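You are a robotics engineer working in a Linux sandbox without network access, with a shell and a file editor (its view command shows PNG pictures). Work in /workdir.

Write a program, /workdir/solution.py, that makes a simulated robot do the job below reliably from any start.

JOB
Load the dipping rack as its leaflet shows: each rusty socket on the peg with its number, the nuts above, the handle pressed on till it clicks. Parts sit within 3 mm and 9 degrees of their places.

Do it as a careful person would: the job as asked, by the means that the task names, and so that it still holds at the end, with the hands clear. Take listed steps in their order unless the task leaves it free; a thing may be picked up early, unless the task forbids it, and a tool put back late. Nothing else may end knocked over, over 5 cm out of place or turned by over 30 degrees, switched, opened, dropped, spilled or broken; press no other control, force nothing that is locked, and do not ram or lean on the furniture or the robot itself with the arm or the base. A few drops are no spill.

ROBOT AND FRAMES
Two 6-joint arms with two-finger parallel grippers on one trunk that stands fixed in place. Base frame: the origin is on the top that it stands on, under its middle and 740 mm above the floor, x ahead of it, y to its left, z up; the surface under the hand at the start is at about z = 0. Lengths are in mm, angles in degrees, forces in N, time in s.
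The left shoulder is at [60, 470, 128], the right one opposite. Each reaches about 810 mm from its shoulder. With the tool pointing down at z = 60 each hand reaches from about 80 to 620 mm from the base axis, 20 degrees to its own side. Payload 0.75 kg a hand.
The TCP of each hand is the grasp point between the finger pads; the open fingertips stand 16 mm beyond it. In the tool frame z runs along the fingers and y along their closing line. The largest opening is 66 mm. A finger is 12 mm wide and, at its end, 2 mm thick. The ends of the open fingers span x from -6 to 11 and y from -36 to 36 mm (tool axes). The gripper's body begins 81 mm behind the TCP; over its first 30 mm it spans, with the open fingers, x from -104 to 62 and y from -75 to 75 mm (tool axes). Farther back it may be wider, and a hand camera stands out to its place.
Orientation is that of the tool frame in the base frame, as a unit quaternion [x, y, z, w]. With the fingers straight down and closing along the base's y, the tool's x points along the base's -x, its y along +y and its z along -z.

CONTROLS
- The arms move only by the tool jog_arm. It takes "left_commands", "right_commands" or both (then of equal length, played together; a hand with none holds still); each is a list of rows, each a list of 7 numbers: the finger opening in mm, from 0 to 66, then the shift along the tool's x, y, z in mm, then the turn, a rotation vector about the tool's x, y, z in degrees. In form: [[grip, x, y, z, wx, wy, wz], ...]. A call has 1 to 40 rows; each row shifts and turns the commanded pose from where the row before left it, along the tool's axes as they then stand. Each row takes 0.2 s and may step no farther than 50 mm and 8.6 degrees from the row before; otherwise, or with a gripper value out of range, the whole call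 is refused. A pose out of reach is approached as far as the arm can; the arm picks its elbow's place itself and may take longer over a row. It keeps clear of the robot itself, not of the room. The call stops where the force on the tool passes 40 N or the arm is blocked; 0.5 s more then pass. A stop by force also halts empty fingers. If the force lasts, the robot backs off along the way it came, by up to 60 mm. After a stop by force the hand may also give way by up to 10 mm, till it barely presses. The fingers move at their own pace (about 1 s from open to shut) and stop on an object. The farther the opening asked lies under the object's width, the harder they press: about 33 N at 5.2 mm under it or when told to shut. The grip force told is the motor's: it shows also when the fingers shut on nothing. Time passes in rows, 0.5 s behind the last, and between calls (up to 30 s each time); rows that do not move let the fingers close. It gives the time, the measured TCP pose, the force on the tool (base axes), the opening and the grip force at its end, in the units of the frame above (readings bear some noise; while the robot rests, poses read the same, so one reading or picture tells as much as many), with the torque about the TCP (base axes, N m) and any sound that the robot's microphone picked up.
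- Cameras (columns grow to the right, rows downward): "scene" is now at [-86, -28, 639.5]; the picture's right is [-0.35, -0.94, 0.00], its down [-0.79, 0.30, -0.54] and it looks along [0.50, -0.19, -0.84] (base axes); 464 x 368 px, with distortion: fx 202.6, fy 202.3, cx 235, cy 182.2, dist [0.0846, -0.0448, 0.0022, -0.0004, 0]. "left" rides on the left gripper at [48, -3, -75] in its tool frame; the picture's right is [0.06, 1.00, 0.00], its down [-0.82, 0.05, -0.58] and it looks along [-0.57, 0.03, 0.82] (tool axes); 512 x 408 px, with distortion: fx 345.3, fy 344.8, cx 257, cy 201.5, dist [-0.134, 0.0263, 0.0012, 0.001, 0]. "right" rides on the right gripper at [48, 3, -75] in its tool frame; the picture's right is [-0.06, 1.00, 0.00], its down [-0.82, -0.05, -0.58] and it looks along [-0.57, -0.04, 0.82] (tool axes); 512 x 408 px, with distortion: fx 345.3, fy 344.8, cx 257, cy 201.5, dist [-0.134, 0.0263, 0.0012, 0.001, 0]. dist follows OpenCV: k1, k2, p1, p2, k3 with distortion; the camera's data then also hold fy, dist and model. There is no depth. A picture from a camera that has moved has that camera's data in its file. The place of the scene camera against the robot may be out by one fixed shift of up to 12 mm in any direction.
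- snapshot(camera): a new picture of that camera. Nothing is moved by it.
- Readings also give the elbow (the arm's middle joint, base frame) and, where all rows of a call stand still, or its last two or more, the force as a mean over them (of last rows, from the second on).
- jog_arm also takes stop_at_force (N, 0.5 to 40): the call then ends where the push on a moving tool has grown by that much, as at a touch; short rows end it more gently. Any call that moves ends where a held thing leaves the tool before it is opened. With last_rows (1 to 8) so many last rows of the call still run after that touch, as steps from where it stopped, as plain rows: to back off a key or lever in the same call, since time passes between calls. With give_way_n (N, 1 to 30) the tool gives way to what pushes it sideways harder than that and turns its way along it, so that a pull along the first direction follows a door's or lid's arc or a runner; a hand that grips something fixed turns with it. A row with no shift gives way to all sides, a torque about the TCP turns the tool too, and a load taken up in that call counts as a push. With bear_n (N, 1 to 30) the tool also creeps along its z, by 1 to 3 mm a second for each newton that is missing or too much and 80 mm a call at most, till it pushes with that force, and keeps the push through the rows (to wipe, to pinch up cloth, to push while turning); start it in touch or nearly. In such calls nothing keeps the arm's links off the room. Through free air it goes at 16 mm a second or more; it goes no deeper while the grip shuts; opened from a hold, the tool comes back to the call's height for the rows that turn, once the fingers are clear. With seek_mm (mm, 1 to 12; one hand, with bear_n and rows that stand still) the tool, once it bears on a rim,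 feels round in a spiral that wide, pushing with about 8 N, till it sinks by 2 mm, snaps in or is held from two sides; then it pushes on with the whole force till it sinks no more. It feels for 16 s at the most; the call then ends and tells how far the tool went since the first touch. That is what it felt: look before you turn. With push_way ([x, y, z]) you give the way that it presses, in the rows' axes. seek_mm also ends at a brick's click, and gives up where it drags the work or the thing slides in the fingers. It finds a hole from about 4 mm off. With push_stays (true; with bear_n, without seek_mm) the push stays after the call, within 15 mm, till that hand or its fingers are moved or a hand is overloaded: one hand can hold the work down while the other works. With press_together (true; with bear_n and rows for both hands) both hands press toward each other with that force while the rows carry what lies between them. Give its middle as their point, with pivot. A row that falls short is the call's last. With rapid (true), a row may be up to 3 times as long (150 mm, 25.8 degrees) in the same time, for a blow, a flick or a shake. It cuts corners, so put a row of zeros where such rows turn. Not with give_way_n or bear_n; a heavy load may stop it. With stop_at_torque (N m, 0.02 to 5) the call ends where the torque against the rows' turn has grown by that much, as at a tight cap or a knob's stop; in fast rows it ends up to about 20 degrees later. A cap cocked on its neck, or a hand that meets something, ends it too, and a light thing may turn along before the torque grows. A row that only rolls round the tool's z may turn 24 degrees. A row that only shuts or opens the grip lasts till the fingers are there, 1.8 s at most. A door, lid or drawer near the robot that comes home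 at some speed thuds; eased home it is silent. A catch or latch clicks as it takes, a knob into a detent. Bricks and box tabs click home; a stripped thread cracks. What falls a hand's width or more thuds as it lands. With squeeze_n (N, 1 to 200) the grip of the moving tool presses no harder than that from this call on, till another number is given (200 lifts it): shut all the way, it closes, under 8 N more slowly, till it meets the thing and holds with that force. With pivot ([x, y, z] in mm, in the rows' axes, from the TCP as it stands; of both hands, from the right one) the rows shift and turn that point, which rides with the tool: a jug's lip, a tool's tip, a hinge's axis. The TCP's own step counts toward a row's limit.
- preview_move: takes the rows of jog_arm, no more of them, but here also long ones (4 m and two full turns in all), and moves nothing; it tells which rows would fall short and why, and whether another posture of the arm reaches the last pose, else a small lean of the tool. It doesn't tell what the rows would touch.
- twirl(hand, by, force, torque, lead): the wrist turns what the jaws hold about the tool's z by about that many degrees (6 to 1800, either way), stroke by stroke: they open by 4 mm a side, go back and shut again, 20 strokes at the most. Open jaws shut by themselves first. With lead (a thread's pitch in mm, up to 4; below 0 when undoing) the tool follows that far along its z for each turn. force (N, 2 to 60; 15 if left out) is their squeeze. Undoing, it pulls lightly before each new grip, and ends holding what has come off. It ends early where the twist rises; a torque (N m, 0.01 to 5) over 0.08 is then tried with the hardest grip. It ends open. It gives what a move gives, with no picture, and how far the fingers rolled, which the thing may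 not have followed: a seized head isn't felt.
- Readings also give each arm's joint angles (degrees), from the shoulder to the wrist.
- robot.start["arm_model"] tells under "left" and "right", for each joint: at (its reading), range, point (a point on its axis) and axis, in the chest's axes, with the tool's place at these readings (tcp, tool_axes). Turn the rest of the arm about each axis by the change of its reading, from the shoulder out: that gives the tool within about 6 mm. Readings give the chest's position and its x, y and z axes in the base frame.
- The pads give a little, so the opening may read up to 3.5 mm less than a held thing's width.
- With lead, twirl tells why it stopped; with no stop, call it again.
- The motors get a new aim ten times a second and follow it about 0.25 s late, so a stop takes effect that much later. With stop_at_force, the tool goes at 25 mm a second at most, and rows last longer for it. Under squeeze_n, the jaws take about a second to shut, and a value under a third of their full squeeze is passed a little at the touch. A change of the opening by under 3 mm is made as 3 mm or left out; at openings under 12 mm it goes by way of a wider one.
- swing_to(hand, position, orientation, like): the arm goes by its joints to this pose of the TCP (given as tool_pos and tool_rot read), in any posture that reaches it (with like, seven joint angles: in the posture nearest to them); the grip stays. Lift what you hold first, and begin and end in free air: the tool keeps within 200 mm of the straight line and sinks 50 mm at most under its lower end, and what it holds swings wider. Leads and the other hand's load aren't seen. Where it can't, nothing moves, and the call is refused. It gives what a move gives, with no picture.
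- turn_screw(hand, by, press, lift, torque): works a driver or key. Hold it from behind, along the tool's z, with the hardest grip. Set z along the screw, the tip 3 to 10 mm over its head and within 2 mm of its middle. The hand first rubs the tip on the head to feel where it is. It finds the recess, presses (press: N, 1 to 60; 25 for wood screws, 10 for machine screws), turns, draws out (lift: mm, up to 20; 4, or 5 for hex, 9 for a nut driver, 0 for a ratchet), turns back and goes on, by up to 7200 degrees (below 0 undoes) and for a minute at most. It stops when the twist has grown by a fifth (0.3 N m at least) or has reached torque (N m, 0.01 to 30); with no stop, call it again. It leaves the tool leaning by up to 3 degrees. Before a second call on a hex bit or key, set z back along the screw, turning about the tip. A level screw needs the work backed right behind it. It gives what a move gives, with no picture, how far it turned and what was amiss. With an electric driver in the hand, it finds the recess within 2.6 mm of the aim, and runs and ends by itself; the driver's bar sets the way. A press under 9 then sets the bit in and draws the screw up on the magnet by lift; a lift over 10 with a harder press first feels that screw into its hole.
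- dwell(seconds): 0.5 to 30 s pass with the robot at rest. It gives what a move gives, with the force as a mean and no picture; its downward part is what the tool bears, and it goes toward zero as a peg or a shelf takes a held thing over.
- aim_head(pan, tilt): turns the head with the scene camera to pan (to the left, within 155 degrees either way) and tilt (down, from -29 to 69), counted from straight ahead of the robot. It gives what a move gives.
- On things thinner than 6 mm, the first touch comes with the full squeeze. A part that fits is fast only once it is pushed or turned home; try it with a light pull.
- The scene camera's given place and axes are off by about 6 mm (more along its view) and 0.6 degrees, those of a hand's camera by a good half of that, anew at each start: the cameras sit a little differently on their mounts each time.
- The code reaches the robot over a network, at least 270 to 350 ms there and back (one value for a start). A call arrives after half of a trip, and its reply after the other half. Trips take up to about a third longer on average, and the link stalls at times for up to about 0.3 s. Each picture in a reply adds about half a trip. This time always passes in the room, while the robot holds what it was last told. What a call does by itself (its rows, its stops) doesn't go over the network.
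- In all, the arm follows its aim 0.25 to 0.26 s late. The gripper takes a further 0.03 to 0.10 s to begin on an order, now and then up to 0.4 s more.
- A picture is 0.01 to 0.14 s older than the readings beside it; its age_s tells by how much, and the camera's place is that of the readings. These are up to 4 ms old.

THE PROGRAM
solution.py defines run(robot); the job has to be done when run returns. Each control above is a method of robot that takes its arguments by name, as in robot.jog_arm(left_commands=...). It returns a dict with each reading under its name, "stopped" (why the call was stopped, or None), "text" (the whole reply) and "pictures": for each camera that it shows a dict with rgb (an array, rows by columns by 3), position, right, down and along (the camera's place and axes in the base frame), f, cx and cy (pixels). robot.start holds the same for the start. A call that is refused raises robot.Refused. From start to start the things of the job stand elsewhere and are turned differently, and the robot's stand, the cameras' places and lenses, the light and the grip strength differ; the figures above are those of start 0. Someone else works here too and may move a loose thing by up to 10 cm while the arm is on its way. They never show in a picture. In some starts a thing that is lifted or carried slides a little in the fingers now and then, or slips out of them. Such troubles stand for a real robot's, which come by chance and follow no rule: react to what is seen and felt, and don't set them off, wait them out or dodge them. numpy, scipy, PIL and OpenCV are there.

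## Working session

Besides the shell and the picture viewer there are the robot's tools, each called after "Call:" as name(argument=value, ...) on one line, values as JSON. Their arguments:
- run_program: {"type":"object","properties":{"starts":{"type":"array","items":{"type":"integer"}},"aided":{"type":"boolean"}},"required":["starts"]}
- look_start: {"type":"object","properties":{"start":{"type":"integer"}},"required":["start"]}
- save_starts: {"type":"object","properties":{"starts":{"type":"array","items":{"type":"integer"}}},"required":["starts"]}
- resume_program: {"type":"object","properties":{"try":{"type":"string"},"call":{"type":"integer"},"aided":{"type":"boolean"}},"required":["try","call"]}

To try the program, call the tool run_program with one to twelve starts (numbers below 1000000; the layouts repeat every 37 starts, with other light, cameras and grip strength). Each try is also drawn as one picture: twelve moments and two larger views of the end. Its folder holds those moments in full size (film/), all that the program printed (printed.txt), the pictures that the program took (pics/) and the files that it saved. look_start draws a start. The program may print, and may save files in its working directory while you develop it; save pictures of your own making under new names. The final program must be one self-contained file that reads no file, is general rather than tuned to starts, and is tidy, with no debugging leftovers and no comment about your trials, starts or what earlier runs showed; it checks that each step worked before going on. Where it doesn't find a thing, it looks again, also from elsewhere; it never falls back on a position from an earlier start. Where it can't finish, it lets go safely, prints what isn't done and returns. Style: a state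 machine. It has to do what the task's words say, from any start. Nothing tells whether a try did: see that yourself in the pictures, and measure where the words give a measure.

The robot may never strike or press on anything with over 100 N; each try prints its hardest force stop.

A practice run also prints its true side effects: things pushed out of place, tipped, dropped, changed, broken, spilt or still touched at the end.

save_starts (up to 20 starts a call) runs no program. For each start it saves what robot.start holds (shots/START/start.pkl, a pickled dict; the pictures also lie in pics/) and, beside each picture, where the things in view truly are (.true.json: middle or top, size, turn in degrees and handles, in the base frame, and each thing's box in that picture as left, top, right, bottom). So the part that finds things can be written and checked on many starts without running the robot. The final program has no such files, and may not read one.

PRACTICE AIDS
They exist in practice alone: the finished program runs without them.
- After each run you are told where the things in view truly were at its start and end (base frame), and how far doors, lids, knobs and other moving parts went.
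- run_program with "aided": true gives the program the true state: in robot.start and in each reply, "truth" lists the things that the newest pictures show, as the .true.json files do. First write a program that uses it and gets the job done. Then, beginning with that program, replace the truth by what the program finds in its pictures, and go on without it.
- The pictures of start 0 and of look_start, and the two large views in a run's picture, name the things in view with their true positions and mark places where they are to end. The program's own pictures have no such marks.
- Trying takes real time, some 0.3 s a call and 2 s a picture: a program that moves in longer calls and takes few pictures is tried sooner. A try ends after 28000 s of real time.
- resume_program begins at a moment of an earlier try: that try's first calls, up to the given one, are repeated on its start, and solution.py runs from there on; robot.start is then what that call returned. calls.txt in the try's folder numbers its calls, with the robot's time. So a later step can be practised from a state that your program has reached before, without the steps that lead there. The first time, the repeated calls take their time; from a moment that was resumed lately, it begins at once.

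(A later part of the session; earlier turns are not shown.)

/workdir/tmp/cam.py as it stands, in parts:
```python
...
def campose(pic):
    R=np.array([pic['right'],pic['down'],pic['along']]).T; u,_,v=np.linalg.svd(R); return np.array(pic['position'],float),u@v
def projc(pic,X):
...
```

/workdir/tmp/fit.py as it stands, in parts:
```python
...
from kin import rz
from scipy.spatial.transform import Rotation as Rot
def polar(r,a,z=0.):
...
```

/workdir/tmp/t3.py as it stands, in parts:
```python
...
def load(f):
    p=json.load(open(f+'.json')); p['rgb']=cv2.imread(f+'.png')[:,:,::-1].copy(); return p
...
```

View /workdir/tmp/m.png

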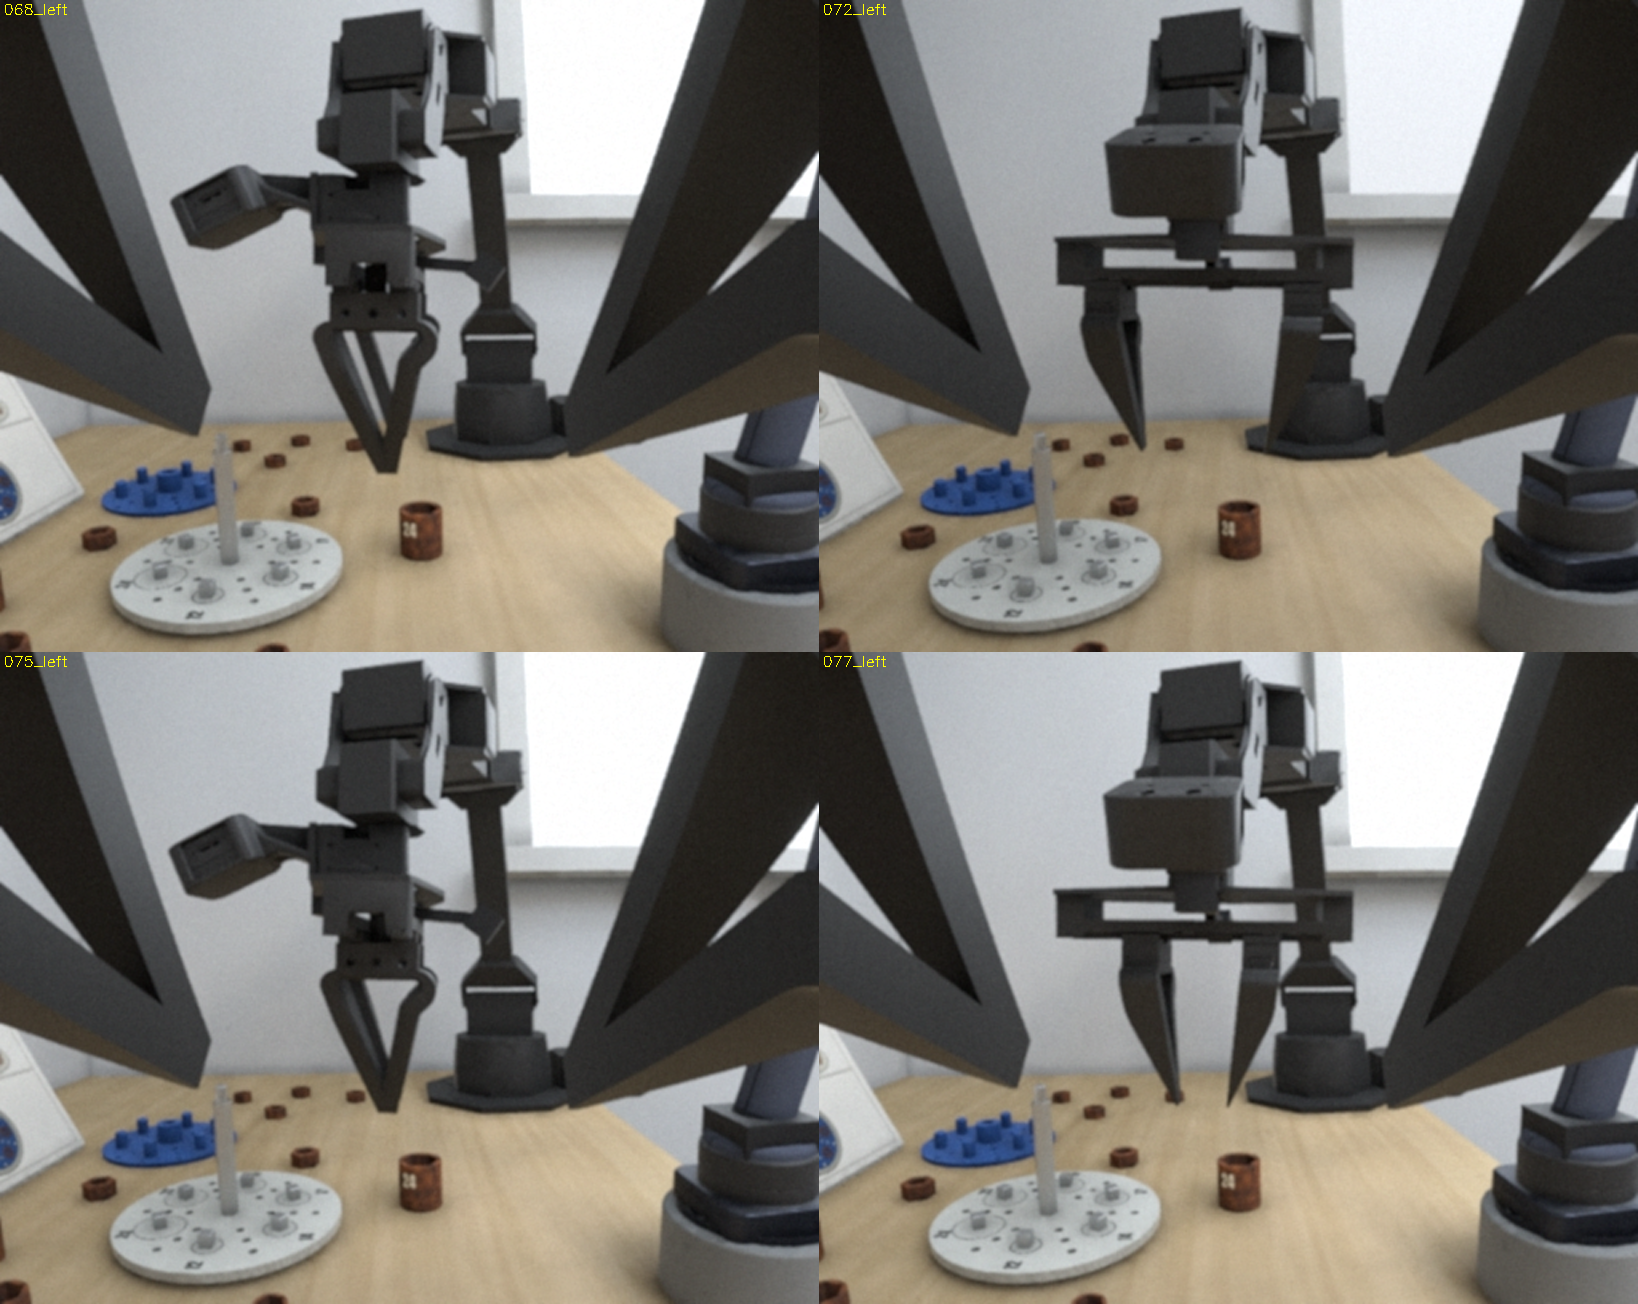

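```bash
cd /workdir
mkdir -p src; cat > src/a_geom.py <<'E'
"""Loads the dipping rack: tube, sockets, deck, nuts, collar and handle, in the leaflet's order.

Both arms are first calibrated on the rack's hole pattern. Every part is then measured with a hand
camera, brought near the right arm if need be, measured again in the grip and felt onto its place.
Lengths are in mm and angles in degrees; a pose is a pair (position, rotation matrix).
"""
from dataclasses import dataclass

import cv2
import numpy as np
from scipy.spatial.transform import Rotation

UP = np.array([0.0, 0.0, 1.0])


# ---------------------------------------------------------------- geometry

def turn(vector):
    return cv2.Rodrigues(np.radians(np.asarray(vector, float)))[0]


def turn_vector(R):
    return Rotation.from_matrix(R).as_rotvec(degrees=True)


def rx(angle):
    return turn([angle, 0, 0])


def ry(angle):
    return turn([0, angle, 0])


def rz(angle):
    return turn([0, 0, angle])


def norm(v):
    return np.linalg.norm(v, axis=-1)


def wrap(angle, period=360.0):
    return (angle + period / 2) % period - period / 2


def bearing(v):
    return np.degrees(np.arctan2(v[..., 1], v[..., 0]))


def polar(radius, angle, z=0.0):
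    a = np.radians(angle)
    return np.stack(np.broadcast_arrays(radius * np.cos(a), radius * np.sin(a), z), -1)


def compose(a, b):
    return a[0] + a[1] @ b[0], a[1] @ b[1]


def invert(a):
    return -a[1].T @ a[0], a[1].T


def apply(pose, points):
    return np.asarray(points, float) @ pose[1].T + pose[0]


def nudged(pose, step):
    """The pose shifted and turned along its own axes."""
    return compose(pose, (step[:3], turn(step[3:])))


def lean(R):
    """Angle between a frame's z axis and the vertical."""
    return np.degrees(np.arccos(np.clip(R[2, 2], -1, 1)))


def heading(R):
    """Turn of a nearly upright frame about the vertical."""
    return np.degrees(np.arctan2(R[1, 0] - R[0, 1], R[0, 0] + R[1, 1]))


def hand_turn(yaw, pitch=0.0, roll=0.0):
    """Fingers down, the camera facing towards yaw; pitch swings the fingers that way."""
    return rz(yaw) @ ry(-pitch) @ rx(roll) @ ry(180)


def jacobian(function, x, step=1e-3):
    value = function(x)
    return value, np.stack([(function(x + e * step) - value) / step for e in np.eye(len(x))], 1)


def minimise(residuals, x, rounds):
    for _ in range(rounds):
        value, J = jacobian(residuals, x)
        x = x - np.linalg.lstsq(J, value, rcond=None)[0]
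    return x


class Trouble(Exception):
    """A step did not work."""


E
cat > src/b_arm.py <<'E'
# ---------------------------------------------------------------- arms

UPPER_ARM, FOREARM, HAND = np.array([60.0, 0.0, 300.0]), 300.0, 199.7
FINGERTIP = 16.0
OPEN = 66.0
WRIST_SAG = 3.9e-3
ELBOW_LIMIT_Y = 552.0


class Arm:
    """One arm. Joint vectors are motor readings; poses are true ones, through the calibration."""

    def __init__(self, robot, side):
        self.robot, self.side = robot, side
        self.sign = 1.0 if side == "left" else -1.0
        start = robot.start
        self.shoulder = np.add(start["arm_model"][side]["point"][1], start["chest position"])
        self.calibration = np.zeros(12)
        self.read(start)
        self.mount = compose(invert(self.forward(self.q)), told_pose(start["pictures"][side]))
        self.aim = self.q.copy()
        self.grip = OPEN
        self.lag = {1: np.array([0.03, 0.35, 0.45, 0.25, 0.1, 0.1]),
                    -1: np.array([-0.06, -1.05, -0.3, 0.05, -0.22, -0.22])}

    def chain(self, q):
        """The tool's pose, and the axes of the forearm's roll and the wrist's pitch."""
        upper = rz(-self.sign * q[0]) @ ry(q[1])
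        fore = upper @ ry(q[2])
        wrist = fore @ rz(-self.sign * q[3]) @ ry(q[4])
        p = self.shoulder + upper @ UPPER_ARM + fore[:, 2] * FOREARM + wrist[:, 2] * HAND
        return (p, wrist @ rz(-self.sign * q[5])), -self.sign * fore[:, 2], wrist[:, 1]

    def forward(self, q):
        return self.chain(q)[0]

    def inverse(self, pose):
        p, R = pose
        w = p - R[:, 2] * HAND - self.shoulder
        upper, kink = norm(UPPER_ARM), np.degrees(np.arctan2(UPPER_ARM[0], UPPER_ARM[2]))
        bend = np.arccos(np.clip((w @ w - upper ** 2 - FOREARM ** 2) / (2 * upper * FOREARM), -1, 1))
        lift = (np.arctan2(norm(w[:2]), w[2])
                - np.arctan2(FOREARM * np.sin(bend), upper + FOREARM * np.cos(bend)))
        M = (rz(bearing(w)) @ ry(np.degrees(lift + bend))).T @ R
        return np.array([-self.sign * bearing(w), np.degrees(lift) - kink, np.degrees(bend) + kink,
                         -self.sign * bearing(M[:, 2]), lean(M),
                         -self.sign * np.degrees(np.arctan2(M[2, 1], -M[2, 0]))])

    def error(self, q, calibration):
        """How far the joints truly stand from their readings: offsets and the sag of the wrist."""
        (_, R), roll_axis, pitch_axis = self.chain(q)
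        centre = 95 * R[:, 2] - 10 * R[:, 0]
        moment = WRIST_SAG * np.array([-centre[1], centre[0], 0.0])
        return calibration[6:] + [0, 0, 0, roll_axis @ moment, pitch_axis @ moment, 0]

    def tool(self, q=None):
        q = self.q if q is None else q
        return self.forward(q + self.error(q, self.calibration))

    def camera(self, q, calibration):
        tool = self.forward(q + self.error(q, calibration))
        return compose(tool, (self.mount[0] + calibration[:3], turn(calibration[3:6]) @ self.mount[1]))

    def joints(self, pose):
        q = self.inverse(pose)
        q = q - self.error(q, self.calibration)
        q[5] = wrap(q[5])
        return q

    def margin(self, pose):
        """Degrees by which a pose stays within the joints' ranges and the elbow off the side wall."""
        q = self.joints(pose)
        elbow = abs(self.shoulder[1]) - UPPER_ARM[2] * np.sin(np.radians(q[1])) * np.sin(np.radians(q[0]))
        return min(67 - q[1], q[2] - 26, 160 - q[2], 110 - abs(q[3]), q[4] - 12, 123 - q[4],
                   171 - abs(q[5]), (ELBOW_LIMIT_Y - elbow) / 5)

    def read(self, reply):
        side = self.side
        self.reply = reply
        self.q = self.inverse((np.array(reply[side + "_tool_pos"], float),
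                               Rotation.from_quat(reply[side + "_tool_rot"]).as_matrix()))
        self.gap = reply[side + "_finger_gap"]
        self.force = np.array(reply[side + "_wrist_force"], float)

    def look(self):
        picture = self.robot.snapshot(camera=self.side)["pictures"][self.side]
        q = self.inverse(compose(told_pose(picture), invert(self.mount)))
        view = View(picture, self.camera(q, self.calibration))
        view.q, view.tool = q, self.tool(q)
        view.hide_fingers(self.gap)
        return view

    def send(self, aims, **options):
        """Commands the joint vectors one after another; returns why the arm stopped, if it did."""
        for first in range(0, len(aims), 40):
            batch = aims[first:first + 40]
            poses = [self.forward(q) for q in [self.aim, *batch]]
            steps = [compose(invert(a), b) for a, b in zip(poses, poses[1:])]
            rows = [[float(v) for v in (self.grip, *p, *turn_vector(R))] for p, R in steps]
            self.read(self.robot.jog_arm(**{self.side + "_commands": rows}, **options))
            self.aim = np.array(batch[-1])
            if self.reply["stopped"]:
                self.aim = self.q.copy()
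                return self.reply["stopped"]
        return None

    def through(self, targets, step=30.0, **options):
        """Moves through joint vectors, leading each joint by its friction."""
        aims, aim, last, lead = [], self.aim, self.q, self.aim - self.q
        for q in targets:
            way = q - last
            lead = np.where(abs(way) > 0.02, np.where(way > 0, self.lag[1], self.lag[-1]), lead)
            shift, R = compose(invert(self.forward(aim)), self.forward(q + lead))
            count = int(max(norm(shift) / step, abs(q + lead - aim).max() / 7.5, norm(turn_vector(R)) / 7.5)) + 1
            aims += [aim + (q + lead - aim) * (i + 1) / count for i in range(count)]
            aim, last = q + lead, q
        return self.send(aims, **options)

    def line(self, goal, step=20.0, **options):
        p, R = self.tool()
        swing = turn_vector(R.T @ goal[1])
        count = int(max(norm(goal[0] - p) / step, norm(swing) / 6)) + 1
        poses = [(p + (goal[0] - p) * t, R @ turn(swing * t)) for t in np.linspace(0, 1, count + 1)[1:]]
        return self.through([self.joints(pose) for pose in poses], step + 15, **options)

    def settle(self, goal, across=1.0, along=1.0, angle=0.8, tries=8):
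        """Works against the joints' friction until the tool is at the goal within the tolerances."""
        scale = np.array([across, across, along, angle, angle, angle])

        def miss(q):
            p, R = self.tool(q)
            return np.r_[p - goal[0], turn_vector(R @ goal[1].T)] / scale

        def worst(m):
            return max(norm(m[:2]), abs(m[2]), norm(m[3:5]), abs(m[5]))

        for _ in range(tries):
            off, J = jacobian(miss, self.q)
            if worst(off) < 1:
                return True
            for free in ([0, 3, 4, 5], [0, 2, 3, 4, 5], [0, 1, 2, 3, 4, 5]):
                way = np.zeros(6)
                way[free] = -np.linalg.lstsq(J[:, free], off, rcond=None)[0]
                if worst(off + J @ way) < 0.7:
                    break
            before = self.q.copy()
            if self.through([before + way]):
                return False
            for j in np.flatnonzero(abs(way) > 0.05):
                lag, short = self.lag[1 if way[j] > 0 else -1], before[j] + way[j] - self.q[j]
                lag[j] = np.clip(lag[j] + (0.8 if j in (1, 2) else 0.35) * short, -2.5, 2.5)
        return worst(miss(self.q)) < 1

    def fingers(self, opening, **options):
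        self.grip = float(np.clip(opening, 0, OPEN))
        return self.send([self.aim] * 2, **options)


E
cat > src/c_view.py <<'E'
# ---------------------------------------------------------------- pictures

def told_pose(picture):
    u, _, v = np.linalg.svd(np.array([picture["right"], picture["down"], picture["along"]], float).T)
    return np.array(picture["position"], float), u @ v


def sample(image, pixels):
    grid = pixels.reshape(-1, pixels.shape[-2], 2).astype(np.float32)
    values = cv2.remap(image, grid[..., 0], grid[..., 1], cv2.INTER_CUBIC, borderMode=cv2.BORDER_REPLICATE)
    return values.reshape(pixels.shape[:-1] + image.shape[2:])


class View:
    """A picture with its camera's pose and a mask of what cannot be used in it."""

    def __init__(self, picture, pose):
        self.rgb = picture["rgb"].astype(np.float32)
        self.pose = pose
        self.focal = np.array([picture["f"], picture.get("fy", picture["f"])])
        self.centre = np.array([picture["cx"], picture["cy"]])
        self.dist = np.array(picture.get("dist", np.zeros(5)), float)
        self.hidden = np.ones(self.rgb.shape[:2], np.uint8)
        self.hidden[3:-3, 3:-3] = 0
        self.q = self.tool = None

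    def project(self, points):
        X = (points - self.pose[0]) @ self.pose[1]
        depth = np.maximum(X[..., 2], 1.0)
        x, y = X[..., 0] / depth, X[..., 1] / depth
        k1, k2, p1, p2, k3 = self.dist
        r2 = np.minimum(x * x + y * y, 2.0)
        gain = 1 + r2 * (k1 + r2 * (k2 + r2 * k3))
        return np.stack([x * gain + 2 * p1 * x * y + p2 * (r2 + 2 * x * x),
                         y * gain + 2 * p2 * x * y + p1 * (r2 + 2 * y * y)], -1) * self.focal + self.centre

    def on_plane(self, pixels, z):
        K = np.array([[self.focal[0], 0, self.centre[0]], [0, self.focal[1], self.centre[1]], [0, 0, 1]])
        flat = cv2.undistortPoints(np.asarray(pixels, float).reshape(-1, 1, 2), K, self.dist)[:, 0]
        rays = np.c_[flat, np.ones(len(flat))] @ self.pose[1].T
        return self.pose[0] + rays * ((z - self.pose[0][2]) / rays[:, 2:])

    def shows(self, pixels):
        height, width = self.hidden.shape
        u = np.clip(np.round(pixels[..., 0]), 0, width - 1).astype(int)
        v = np.clip(np.round(pixels[..., 1]), 0, height - 1).astype(int)
        return self.hidden[v, u] == 0

    def hide(self, points, grow=1):
        hull = cv2.convexHull(np.clip(self.project(points), -3000, 3000).round().astype(np.int32))
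        cv2.fillConvexPoly(self.hidden, hull, 1)
        cv2.polylines(self.hidden, [hull], True, 1, grow)

    def hide_fingers(self, gap):
        g = cv2.GaussianBlur(self.rgb.max(2), (0, 0), 1.5)
        m = cv2.morphologyEx((g < 85).astype(np.uint8), cv2.MORPH_OPEN, np.ones((19, 19), np.uint8))
        self.hidden |= cv2.dilate(m, np.ones((9, 9), np.uint8))


@dataclass
class Edges:
    """Points on a thing's edges, in its own frame, with the way along and the way out at each.

    A sense of 1 is an edge that gets brighter outwards, -1 darker, 0 a thin dark line and 2 any change.
    """
    points: np.ndarray
    along: np.ndarray
    out: np.ndarray
    sense: np.ndarray

    @staticmethod
    def of(points, along, out, sense):
        return Edges(points, np.broadcast_to(along, points.shape), np.broadcast_to(out, points.shape),
                     np.full(len(points), sense))

    @staticmethod
    def join(pieces):
        return Edges(*(np.concatenate(field) for field in zip(*(vars(e).values() for e in pieces))))

    def only(self, keep):
        return Edges(*(field[keep] for field in vars(self).values()))

    def in_picture(self, view, pose):
        """Pixels of the points, and the unit normals there."""
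        pixels = view.project(apply(pose, self.points))
        along = view.project(apply(pose, self.points + 0.1 * self.along)) - pixels
        out = view.project(apply(pose, self.points + 0.1 * self.out)) - pixels
        normals = along[:, ::-1] * [1, -1] / (norm(along)[:, None] + 1e-9)
        return pixels, normals * np.sign((normals * out).sum(1))[:, None]


def circle(centre, radius, sense, count=48):
    angles = np.arange(count) * 360 / count
    return Edges.of(centre + polar(radius, angles), polar(1, angles + 90), polar(1, angles), sense)


def edge_strength(view, shade, edges, pixels, normals, offsets):
    """How well each offset along each normal looks like the edge; the offsets are half a pixel apart."""
    spread = np.arange(offsets[0] - 2, offsets[-1] + 2.1, 0.5)
    colours = sample(view.rgb, pixels[:, None] + spread[:, None] * normals[:, None])
    values = colours @ np.asarray(shade, np.float32)
    sense = edges.sense[:, None]
    line = (values[:, 8:] + values[:, :-8]) / 2 - values[:, 4:-4]
    change = norm(colours[:, 6:-2] - colours[:, 2:-6]) / 1.5
    return np.select([sense == 0, sense == 2], [line, change], sense * (values[:, 6:-2] - values[:, 2:-6]))


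def find_edges(view, shade, edges, pose, reach):
    """The nearest strong edge to each point: its pixel, normal and strength, and whether it is in view."""
    pixels, normals = edges.in_picture(view, pose)
    offsets = np.arange(-reach, reach + 0.1, 0.5)
    strength = edge_strength(view, shade, edges, pixels, normals, offsets)
    a, b, c = strength[:, :-2], strength[:, 1:-1], strength[:, 2:]
    peaks = np.where((b >= a) & (b >= c), b, 0)
    best = (peaks * np.exp(-0.5 * (offsets[1:-1] / reach) ** 2)).argmax(1)
    a, b, c, peaks = (v[np.arange(len(best)), best] for v in (a, b, c, peaks))
    offset = offsets[best + 1] + 0.25 * np.clip((a - c) / np.minimum(a - 2 * b + c, -1e-6), -1, 1)
    found = pixels + offset[:, None] * normals
    shown = view.shows(pixels)
    return found, normals, peaks * shown * view.shows(found), shown


@dataclass
class Fit:
    pose: tuple
    match: float
    seen: float


def fit_edges(views, shape, shade, pose, spread, reaches=(5, 3, 2, 2)):
    """Fits a pose to the edges in some views; spread is how far each of its six values may be off.

    shape gives the edges for an eye's position. The match is the share of the points in view that lie
    on an edge, and seen the share in view.
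    """
    step = np.zeros(6)
    for reach in reaches:
        now = nudged(pose, step)
        shapes = [shape(apply(invert(now), view.pose[0])) for view in views]
        results = [find_edges(view, shade, edges, now, reach) for view, edges in zip(views, shapes)]
        found, normals, strength, shown = (np.concatenate(field) for field in zip(*results))

        def misses(x):
            moved = nudged(pose, x)
            pixels = np.concatenate([v.project(apply(moved, e.points)) for v, e in zip(views, shapes)])
            return ((pixels - found) * normals).sum(1)

        trust = np.clip((strength - 4) / 20, 0, 1)
        for _ in range(3):
            miss, J = jacobian(misses, step)
            weight = trust / (1 + (miss / (0.3 * reach)) ** 2)
            prior = np.asarray(spread, float) ** -2
            step = step - np.linalg.solve(J.T @ (J * weight[:, None]) + np.diag(prior),
                                          J.T @ (weight * miss) + prior * step)
    hits = np.clip((strength - 4) / 6, 0, 1) * np.exp(-0.5 * (misses(step) / 0.9) ** 2)
    return Fit(nudged(pose, step), hits.sum() / max(shown.sum(), 1), shown.mean())


E
cat > src/d_plate.py <<'E'
# ---------------------------------------------------------------- the rack's plates

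BASE_RADIUS, BASE_TOP = 80.0, 5.5
PEG_CIRCLE, PEG_ANGLES = 48.0, 30.0 + 60 * np.arange(6)
RINGS = {24: 17.43, 22: 15.81, 19: 14.5, 17: 12.93, 14: 11.5, 12: 9.95}
HOLES = np.concatenate([polar(radius, 60.0 * np.arange(6)) for radius in (30, 46, 62)])
GREY = (1 / 3, 1 / 3, 1 / 3)


def base_edges(numbers=()):
    """Holes and rim of the base's top, and the rings round the pegs if their numbers are known."""
    return Edges.join([circle(hole, 3.05, 1, 12) for hole in HOLES]
                      + [circle(np.zeros(3), BASE_RADIUS, -1, 120)]
                      + [circle(polar(PEG_CIRCLE, a), RINGS[n], 0, 32) for a, n in zip(PEG_ANGLES, numbers)])


def match_holes(view, centre, span):
    """Pose of a plate's top from its pattern of holes, searched for around a centre."""
    rim = 66
    axis = np.arange(-span - rim, span + rim + 1.0)
    pixels = view.project(centre + np.stack([*np.meshgrid(axis, axis, indexing="ij"), np.zeros((len(axis),) * 2)], -1))
    flat = cv2.GaussianBlur(sample(np.log(view.rgb.mean(2) + 15), pixels), (0, 0), 1.3)
    around = np.min([np.roll(flat, tuple(p[:2].round().astype(int)), (0, 1))
                     for p in polar(5.5, 30.0 * np.arange(12))], 0)
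    depth = (around - flat) * view.shows(pixels)
    peaks = (depth == cv2.dilate(depth, np.ones((7, 7)))) & (depth > 0.15)
    if peaks.sum() < 6:
        return None
    near = np.exp(-0.5 * (cv2.distanceTransform((~peaks).astype(np.uint8), cv2.DIST_L2, 3) / 3) ** 2)
    yaws = np.arange(-30, 30, 3)
    votes = np.array([sum(near[u:u + 2 * span + 1, v:v + 2 * span + 1]
                          for u, v, _ in (HOLES @ rz(yaw).T).round().astype(int) + rim) for yaw in yaws])
    k, u, v = np.unravel_index(votes.argmax(), votes.shape)
    first = (centre + [u - span, v - span, 0], rz(yaws[k]))
    spots, step = pixels[peaks], np.zeros(6)
    scale = view.focal[0] / norm(centre - view.pose[0])
    for tolerance in (6, 5, 3, 2):
        distance = norm(spots[:, None] - view.project(apply(nudged(first, step), HOLES)))
        close = distance.min(1) < tolerance * scale
        holes = HOLES[distance.argmin(1)[close]]
        step = minimise(lambda x: np.r_[(view.project(apply(nudged(first, x), holes)) - spots[close]).ravel(),
                                        x * [0.03, 0.03, 0.03, 0.3, 0.3, 0.3]], step, 2)
    return nudged(first, step) if close.sum() >= 7 else None


def ring_strengths(view, pose):
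    """For each peg, how clearly the ring of each socket number shows round it."""
    table = np.zeros((6, 6))
    for i, angle in enumerate(PEG_ANGLES):
        for j, radius in enumerate(RINGS.values()):
            ring = circle(polar(PEG_CIRCLE, angle), radius, 0, 32)
            pixels, normals = ring.in_picture(view, pose)
            strength = edge_strength(view, GREY, ring, pixels, normals, [0.0])[:, 0]
            table[i, j] = (strength * view.shows(pixels)).mean()
    return table


class Rack:
    """The rack's base: where it stands, and the calibration of both arms against it."""

    def __init__(self, arms, centre):
        self.arms = arms
        self.pose = (np.array([*centre[:2], BASE_TOP]), np.eye(3))
        self.sightings = []
        self.rings = np.zeros((6, 6))

    def numbers(self):
        """The socket number at each peg."""
        return [list(RINGS)[j] for j in linear_sum_assignment(self.rings, maximize=True)[1]]

    def sight(self, arm, view):
        pose = match_holes(view, self.pose[0], 45)
        if pose is None:
            return False
        pose = (pose[0], pose[1] @ rz(-60 * round((heading(pose[1]) - heading(self.pose[1])) / 60)))
        fit = fit_edges([view], lambda eye: base_edges(), GREY, pose, [30] * 3 + [10] * 3, (4, 3, 2))
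        if fit.match < 0.5 or fit.seen < 0.45:
            return False
        self.rings += ring_strengths(view, fit.pose)
        edges = base_edges(self.numbers())
        fit = fit_edges([view], lambda eye: edges, GREY, fit.pose, [30] * 3 + [10] * 3, (2, 2))
        self.sightings.append((arm, view.q, compose(invert(view.pose), fit.pose)))
        self.calibrate()
        return True

    def calibrate(self):
        spread = np.array([3, 3, 3, 0.3, 0.3, 0.3, 1, 0.5, 0.7, 3, 3, 3])

        def residuals(x):
            values = dict(zip(self.arms, x[4:].reshape(2, 12)))
            out = [(x[2:3] - BASE_TOP) / 0.2, (x[4:].reshape(2, 12) / spread).ravel()]
            for arm, q, seen in self.sightings:
                p, R = compose(arm.camera(q, values[arm]), seen)
                miss = np.r_[(p - x[:3]) / 0.3, np.degrees(cv2.Rodrigues(R @ rz(-x[3]))[0][:, 0]) / 0.1]
                out.append(miss / (1 + miss @ miss / 30) ** 0.25)
            return np.concatenate(out)

        x = minimise(residuals, np.r_[self.pose[0], heading(self.pose[1]),
                                      np.ravel([arm.calibration for arm in self.arms])], 4)
        self.pose = (x[:3], rz(x[3]))
        for arm, values in zip(self.arms, x[4:].reshape(2, 12)):
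            arm.calibration = values


E
sed -i 's/^from scipy.spatial.transform import Rotation/from scipy.optimize import linear_sum_assignment\nfrom scipy.spatial.transform import Rotation/' src/a_geom.py
cat > tmp/build.sh <<'E'
cd /workdir; cat src/[a-z]_*.py > tmp/sol.py
E
cat > tmp/dev.py <<'E'
import sys,os,pickle,numpy as np
np.set_printoptions(precision=2,suppress=True,linewidth=170)
def startno(): return int(os.getcwd().split('start')[-1].split('_')[0])
class Rec:
    """records all calls and replies"""
    def __init__(s,robot): s.__dict__.update(robot=robot,log=[],start=robot.start,Refused=robot.Refused)
    def __getattr__(s,n):
        def f(**kw):
            r=getattr(s.robot,n)(**kw); s.log.append((n,kw,r)); return r
        return f
def tofile():
    sys.stdout=open('out.txt','w',buffering=1)
E
cat > solution.py <<'E'
import sys; sys.path.insert(0,'/workdir/tmp')
from dev import *
from sol import *
def run(robot):
    tofile(); robot=Rec(robot)
    L,R=Arm(robot,'left'),Arm(robot,'right')
    B=np.array([*pickle.load(open('/workdir/tmp/bases.pkl','rb'))[startno()%37],0.])
    rack=Rack([L,R],B); V=[]
    def go(a,pose): return a.through([a.joints(pose)],45)
    def lookat(Q,d,t=None): return ((rack.pose[0] if t is None else t)-Q@(np.array([-.57,0,.82])*d+[48,0,-75]),Q)
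    go(L,(np.array([330,380,220.]),hand_turn(-20)))
    for y,p,r,d in [(50,-15,0,260),(0,0,8,300),(-50,-15,-8,240),(-95,-5,0,300),(20,-10,-10,250),(80,5,10,330),(130,-15,-8,240),(170,0,8,300),(200,-15,0,250),(100,-10,0,240)]:
        pose=lookat(hand_turn(y,p,r),d); print(R.margin(pose),pose[0])
        if R.margin(pose)<0: continue
        go(R,pose); v=R.look(); print(rack.sight(R,v),rack.pose[0],R.calibration,rack.numbers())
    go(R,(np.array([330,-380,220.]),hand_turn(20)))
    for y,p,r,d in [(-65,5,0,290),(-100,10,8,300),(-130,10,10,330),(-65,20,-8,380),(-30,10,-10,330),(-65,-5,0,330)]:
        pose=lookat(hand_turn(y,p,r),d); print(L.margin(pose),pose[0])
        if L.margin(pose)<0: continue
        go(L,pose); v=L.look(); print(rack.sight(L,v),rack.pose[0],L.calibration)
    T=robot.start['truth']
    for a,o in ((L,R),(R,L)):
        go(o,(np.array([330,380*o.sign,220.]),hand_turn(-20*o.sign)))
        for t in T:
            c=np.array(t['centre']); az=bearing(c-a.shoulder)
            if norm((c-a.shoulder)[:2])>(560 if a is L else 640) or (a is L and c[1]<20): continue
            for pitch in (0,12,25):
                Q=hand_turn(az,pitch); pose=(np.array([c[0],c[1],20])-Q[:,2]*60,Q)
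                if a.margin(pose)>0: break
            else: print('no',t['name'],c); continue
            up=(pose[0]+[0,0,55],Q)
            p,Rr=a.tool()
            if p[2]<120 and a.margin((p+[0,0,55],Rr))>0: a.line((p+[0,0,55],Rr))
            go(a,up if a.margin(up)>0 else pose); a.line(pose); e0=a.tool()[0]-pose[0]; n=len(robot.log)
            ok=a.settle(pose,.5,1,.8); print(t['name'],pitch,e0,ok,len(robot.log)-n,a.tool()[0]-pose[0],a.reply['stopped'])
            v=a.look(); v.truth=t; v.gap=a.gap; v.side=a.side; V.append(v)
        p,Rr=a.tool(); a.line((p+[0,0,50],Rr))
    go(R,(np.array([330,-380,220.]),hand_turn(20)))
    R.line((np.array([250,-250,150.]),hand_turn(100)))
    for g in (66,50,33,24,18):
        R.fingers(g); v=R.look(); v.truth=None; v.gap=R.gap; v.side='right'; V.append(v)
    print(R.lag,L.lag)
    pickle.dump((V,rack.pose),open('views.pkl','wb'))
E
bash tmp/build.sh
```

```text
(no output)
```

Call:
run_program(starts=[0,3], aided=true)

```text
start 0: the program crashed; ended at 40 s after 21 calls; force stops 0; side effects: none; picture: runs/008_start0/film.png
truly, at the start (base frame, mm): rusty size twelve socket middle [260.0, 28.0, 13.0], turned -160.0 degrees; rusty size fourteen socket middle [298.0, 119.0, 14.0], turned 33.0 degrees; rusty size seventeen socket middle [493.0, 187.0, 15.0], turned -98.0 degrees; rusty size nineteen socket middle [394.0, 39.0, 16.0], turned 145.0 degrees; rusty size twenty-two socket middle [472.0, -40.0, 17.0], turned -135.0 degrees; rusty size twenty-four socket middle [182.0, -134.0, 18.0], turned -32.0 degrees; long grey tube middle [412.0, 140.0, 22.0], turned -83.0 degrees; blue peg deck middle [440.0, -280.0, 13.0], turned -90.0 degrees; big rusty nut middle [259.0, -452.0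, 7.0], turned -42.0 degrees; big rusty nut middle [351.0, -381.0, 7.0], turned 146.0 degrees; big rusty nut middle [338.0, -483.0, 7.0], turned -148.0 degrees; big rusty nut middle [414.0, -459.0, 7.0], turned 74.0 degrees; big rusty nut middle [447.0, -149.0, 7.0], turned -65.0 degrees; big rusty nut middle [287.0, -224.0, 7.0], turned -69.0 degrees; short black collar middle [187.0, 126.0, 7.0], turned -62.0 degrees; orange lifting handle middle [329.0, 226.0, 12.0], turned 141.0 degrees
truly, at the end (base frame, mm): rusty size twelve socket middle [260.0, 28.0, 13.0], turned -160.0 degrees; rusty size fourteen socket middle [298.0, 119.0, 14.0], turned 33.0 degrees; rusty size seventeen socket middle [493.0, 187.0, 15.0], turned -98.0 degrees; rusty size nineteen socket middle [394.0, 39.0, 16.0], turned 145.0 degrees; rusty size twenty-two socket middle [472.0, -40.0, 17.0], turned -135.0 degrees; rusty size twenty-four socket middle [182.0, -134.0, 18.0], turned -32.0 degrees; long grey tube middle [412.0, 140.0, 22.0], turned -83.0 degrees; blue peg deck middle [440.0, -280.0, 13.0], turned -90.0 degrees; big rusty nut middle [259.0, -452.0, 7.0], turned -42.0 degrees; big rusty nut middle [351.0, -381.0, 7.0], turned 146.0 degrees; big rusty nut middle [338.0, -483.0, 7.0], turned -148.0 degrees; big rusty nut middle [414.0, -459.0, 7.0], turned 74.0 degrees; big rusty nut middle [447.0, -149.0, 7.0], turned -65.0 degrees; big rusty nut middle [287.0, -224.0, 7.0], turned -69.0 degrees; short black collar middle [187.0, 126.0, 7.0], turned -62.0 degrees; orange lifting handle middle [329.0, 226.0, 12.0], turned 141.0 degrees
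Traceback (most recent call last):
  File "solution.py", line 20, in run
    go(L,pose); v=L.look(); print(rack.sight(L,v),rack.pose[0],L.calibration)
    ~~^^^^^^^^
  File "solution.py", line 9, in go
    def go(a,pose): return a.through([a.joints(pose)],45)
                           ~~~~~~~~~^^^^^^^^^^^^^^^^^^^^^
  File "/workdir/tmp/sol.py", line 220, in through
    return self.send(aims, **options)
           ~~~~~~~~~^^^^^^^^^^^^^^^^^
  File "/workdir/tmp/sol.py", line 203, in send
    self.read(self.robot.jog_arm(**{self.side + "_commands": rows}, **options))
              ~~~~~~~~~~~~~~~~~~^^^^^^^^^^^^^^^^^^^^^^^^^^^^^^^^^^^^^^^^^^^^^^
  File "/workdir/tmp/dev.py", line 9, in f
    r=getattr(s.robot,n)(**kw); s.log.append((n,kw,r)); return r
Refused: row 9 steps farther than a row can; nothing moved

start 3: the program crashed; ended at 41 s after 21 calls; force stops 0; side effects: none; picture: runs/008_start3/film.png
truly, at the start (base frame, mm): rusty size twelve socket middle [482.0, -170.0, 13.0], turned 172.0 degrees; rusty size fourteen socket middle [243.0, 283.0, 14.0], turned 131.0 degrees; rusty size seventeen socket middle [240.0, 24.0, 15.0], turned 10.0 degrees; rusty size nineteen socket middle [474.0, -75.0, 16.0], turned -76.0 degrees; rusty size twenty-two socket middle [348.0, 70.0, 17.0], turned 114.0 degrees; rusty size twenty-four socket middle [180.0, -182.0, 18.0], turned -13.0 degrees; long grey tube middle [254.0, 148.0, 22.0], turned 161.0 degrees; blue peg deck middle [515.0, -355.0, 13.0], turned -163.0 degrees; big rusty nut middle [82.0, -286.0, 7.0], turned 98.0 degrees; big rusty nut middle [207.0, -373.0, 7.0], turned -141.0 degrees; big rusty nut middle [172.0, -237.0, 7.0], turned 40.0 degrees; big rusty nut middle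 [278.0, -483.0, 7.0], turned -13.0 degrees; big rusty nut middle [388.0, -283.0, 7.0], turned -147.0 degrees; big rusty nut middle [314.0, -253.0, 7.0], turned 32.0 degrees; short black collar middle [466.0, 170.0, 7.0], turned 96.0 degrees; orange lifting handle middle [403.0, 129.0, 12.0], turned -84.0 degrees
truly, at the end (base frame, mm): rusty size twelve socket middle [482.0, -170.0, 13.0], turned 172.0 degrees; rusty size fourteen socket middle [243.0, 283.0, 14.0], turned 131.0 degrees; rusty size seventeen socket middle [240.0, 24.0, 15.0], turned 10.0 degrees; rusty size nineteen socket middle [474.0, -75.0, 16.0], turned -76.0 degrees; rusty size twenty-two socket middle [348.0, 70.0, 17.0], turned 114.0 degrees; rusty size twenty-four socket middle [180.0, -182.0, 18.0], turned -13.0 degrees; long grey tube middle [254.0, 148.0, 22.0], turned 161.0 degrees; blue peg deck middle [515.0, -355.0, 13.0], turned -163.0 degrees; big rusty nut middle [82.0, -286.0, 7.0], turned 98.0 degrees; big rusty nut middle [207.0, -373.0, 7.0], turned -141.0 degrees; big rusty nut middle [172.0, -237.0, 7.0], turned 40.0 degrees; big rusty nut middle [278.0, -483.0, 7.0], turned -13.0 degrees; big rusty nut middle [388.0, -283.0, 7.0], turned -147.0 degrees; big rusty nut middle [314.0, -253.0, 7.0], turned 32.0 degrees; short black collar middle [466.0, 170.0, 7.0], turned 96.0 degrees; orange lifting handle middle [403.0, 129.0, 12.0], turned -84.0 degrees
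Traceback (most recent call last):
  File "solution.py", line 20, in run
    go(L,pose); v=L.look(); print(rack.sight(L,v),rack.pose[0],L.calibration)
    ~~^^^^^^^^
  File "solution.py", line 9, in go
    def go(a,pose): return a.through([a.joints(pose)],45)
                           ~~~~~~~~~^^^^^^^^^^^^^^^^^^^^^
  File "/workdir/tmp/sol.py", line 220, in through
    return self.send(aims, **options)
           ~~~~~~~~~^^^^^^^^^^^^^^^^^
  File "/workdir/tmp/sol.py", line 203, in send
    self.read(self.robot.jog_arm(**{self.side + "_commands": rows}, **options))
              ~~~~~~~~~~~~~~~~~~^^^^^^^^^^^^^^^^^^^^^^^^^^^^^^^^^^^^^^^^^^^^^^
  File "/workdir/tmp/dev.py", line 9, in f
    r=getattr(s.robot,n)(**kw); s.log.append((n,kw,r)); return r
Refused: row 9 steps farther than a row can; nothing moved
```

```bash
cd /workdir; D=$(ls -d runs/*start3 | tail -1); echo $D; cut -c1-170 $D/out.txt
```

```text
runs/008_start3
25.29622271216782 [ 292.78 -152.74  164.92]
True [ 329.45 -104.92    5.5 ] [-0.06 -0.01  0.17 -0.    0.   -0.   -0.    0.04  0.06  0.19  0.13 -0.05] [24, 12, 14, 17, 19, 22]
14.81534474359512 [ 206.45 -128.72  174.84]
True [ 327.34 -105.09    5.5 ] [-0.05 -0.64  0.63 -0.05 -0.08  0.    0.01 -0.09  0.28  0.25  0.27 -0.33] [24, 12, 14, 17, 19, 22]
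33.423172484328575 [305.26 -52.4  144.99]
True [ 324.84 -103.51    5.51] [ 0.44  0.25  0.96 -0.12 -0.26 -0.   -0.01  0.01  0.25  0.5   0.48  0.04] [24, 12, 14, 17, 19, 22]
10.8973763970397 [334.22   3.71 186.58]
True [ 322.55 -102.05    5.52] [ 0.41  0.55  1.39 -0.13 -0.27 -0.    0.01  0.07  0.16  0.65  0.71  0.17] [24, 12, 14, 17, 19, 22]
28.27396370811222 [ 248.27 -105.07  148.01]
True [ 320.11 -100.76    5.52] [ 0.31  0.79  1.57 -0.14 -0.27 -0.    0.01  0.1   0.18  0.8   0.9   0.22] [24, 12, 14, 17, 19, 22]
15.823105509486732 [ 326.41 -260.64  185.21]
True [316.72 -99.12   5.54] [ 0.83  0.69  1.42 -0.18 -0.32 -0.   -0.04  0.19  0.24  0.99  1.12  0.19] [24, 12, 14, 17, 19, 22]
25.86225013854381 [ 338.8  -151.81  145.03]
True [310.16 -95.91   5.6 ] [ 0.54  0.83  2.51 -0.14 -0.31 -0.01  0.15  0.18  0.22  1.28  1.62  0.06] [24, 12, 14, 17, 19, 22]
-14.258850631542016 [435.43 -93.83 174.93]
28.987336536553926 [364.32 -76.2  155.63]
True [309.34 -95.49   5.61] [ 0.14  0.98  3.03 -0.08 -0.3  -0.01  0.17  0.13  0.19  1.32  1.74 -0.01] [24, 12, 14, 17, 19, 22]
28.585832647111168 [ 320.85 -160.79  140.98]
True [309.18 -95.38   5.62] [ 0.12  0.98  3.12 -0.07 -0.3  -0.01  0.19  0.14  0.17  1.32  1.76 -0.02] [24, 12, 14, 17, 19, 22]
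37.52577800655663 [253.8   23.38 157.58]
```

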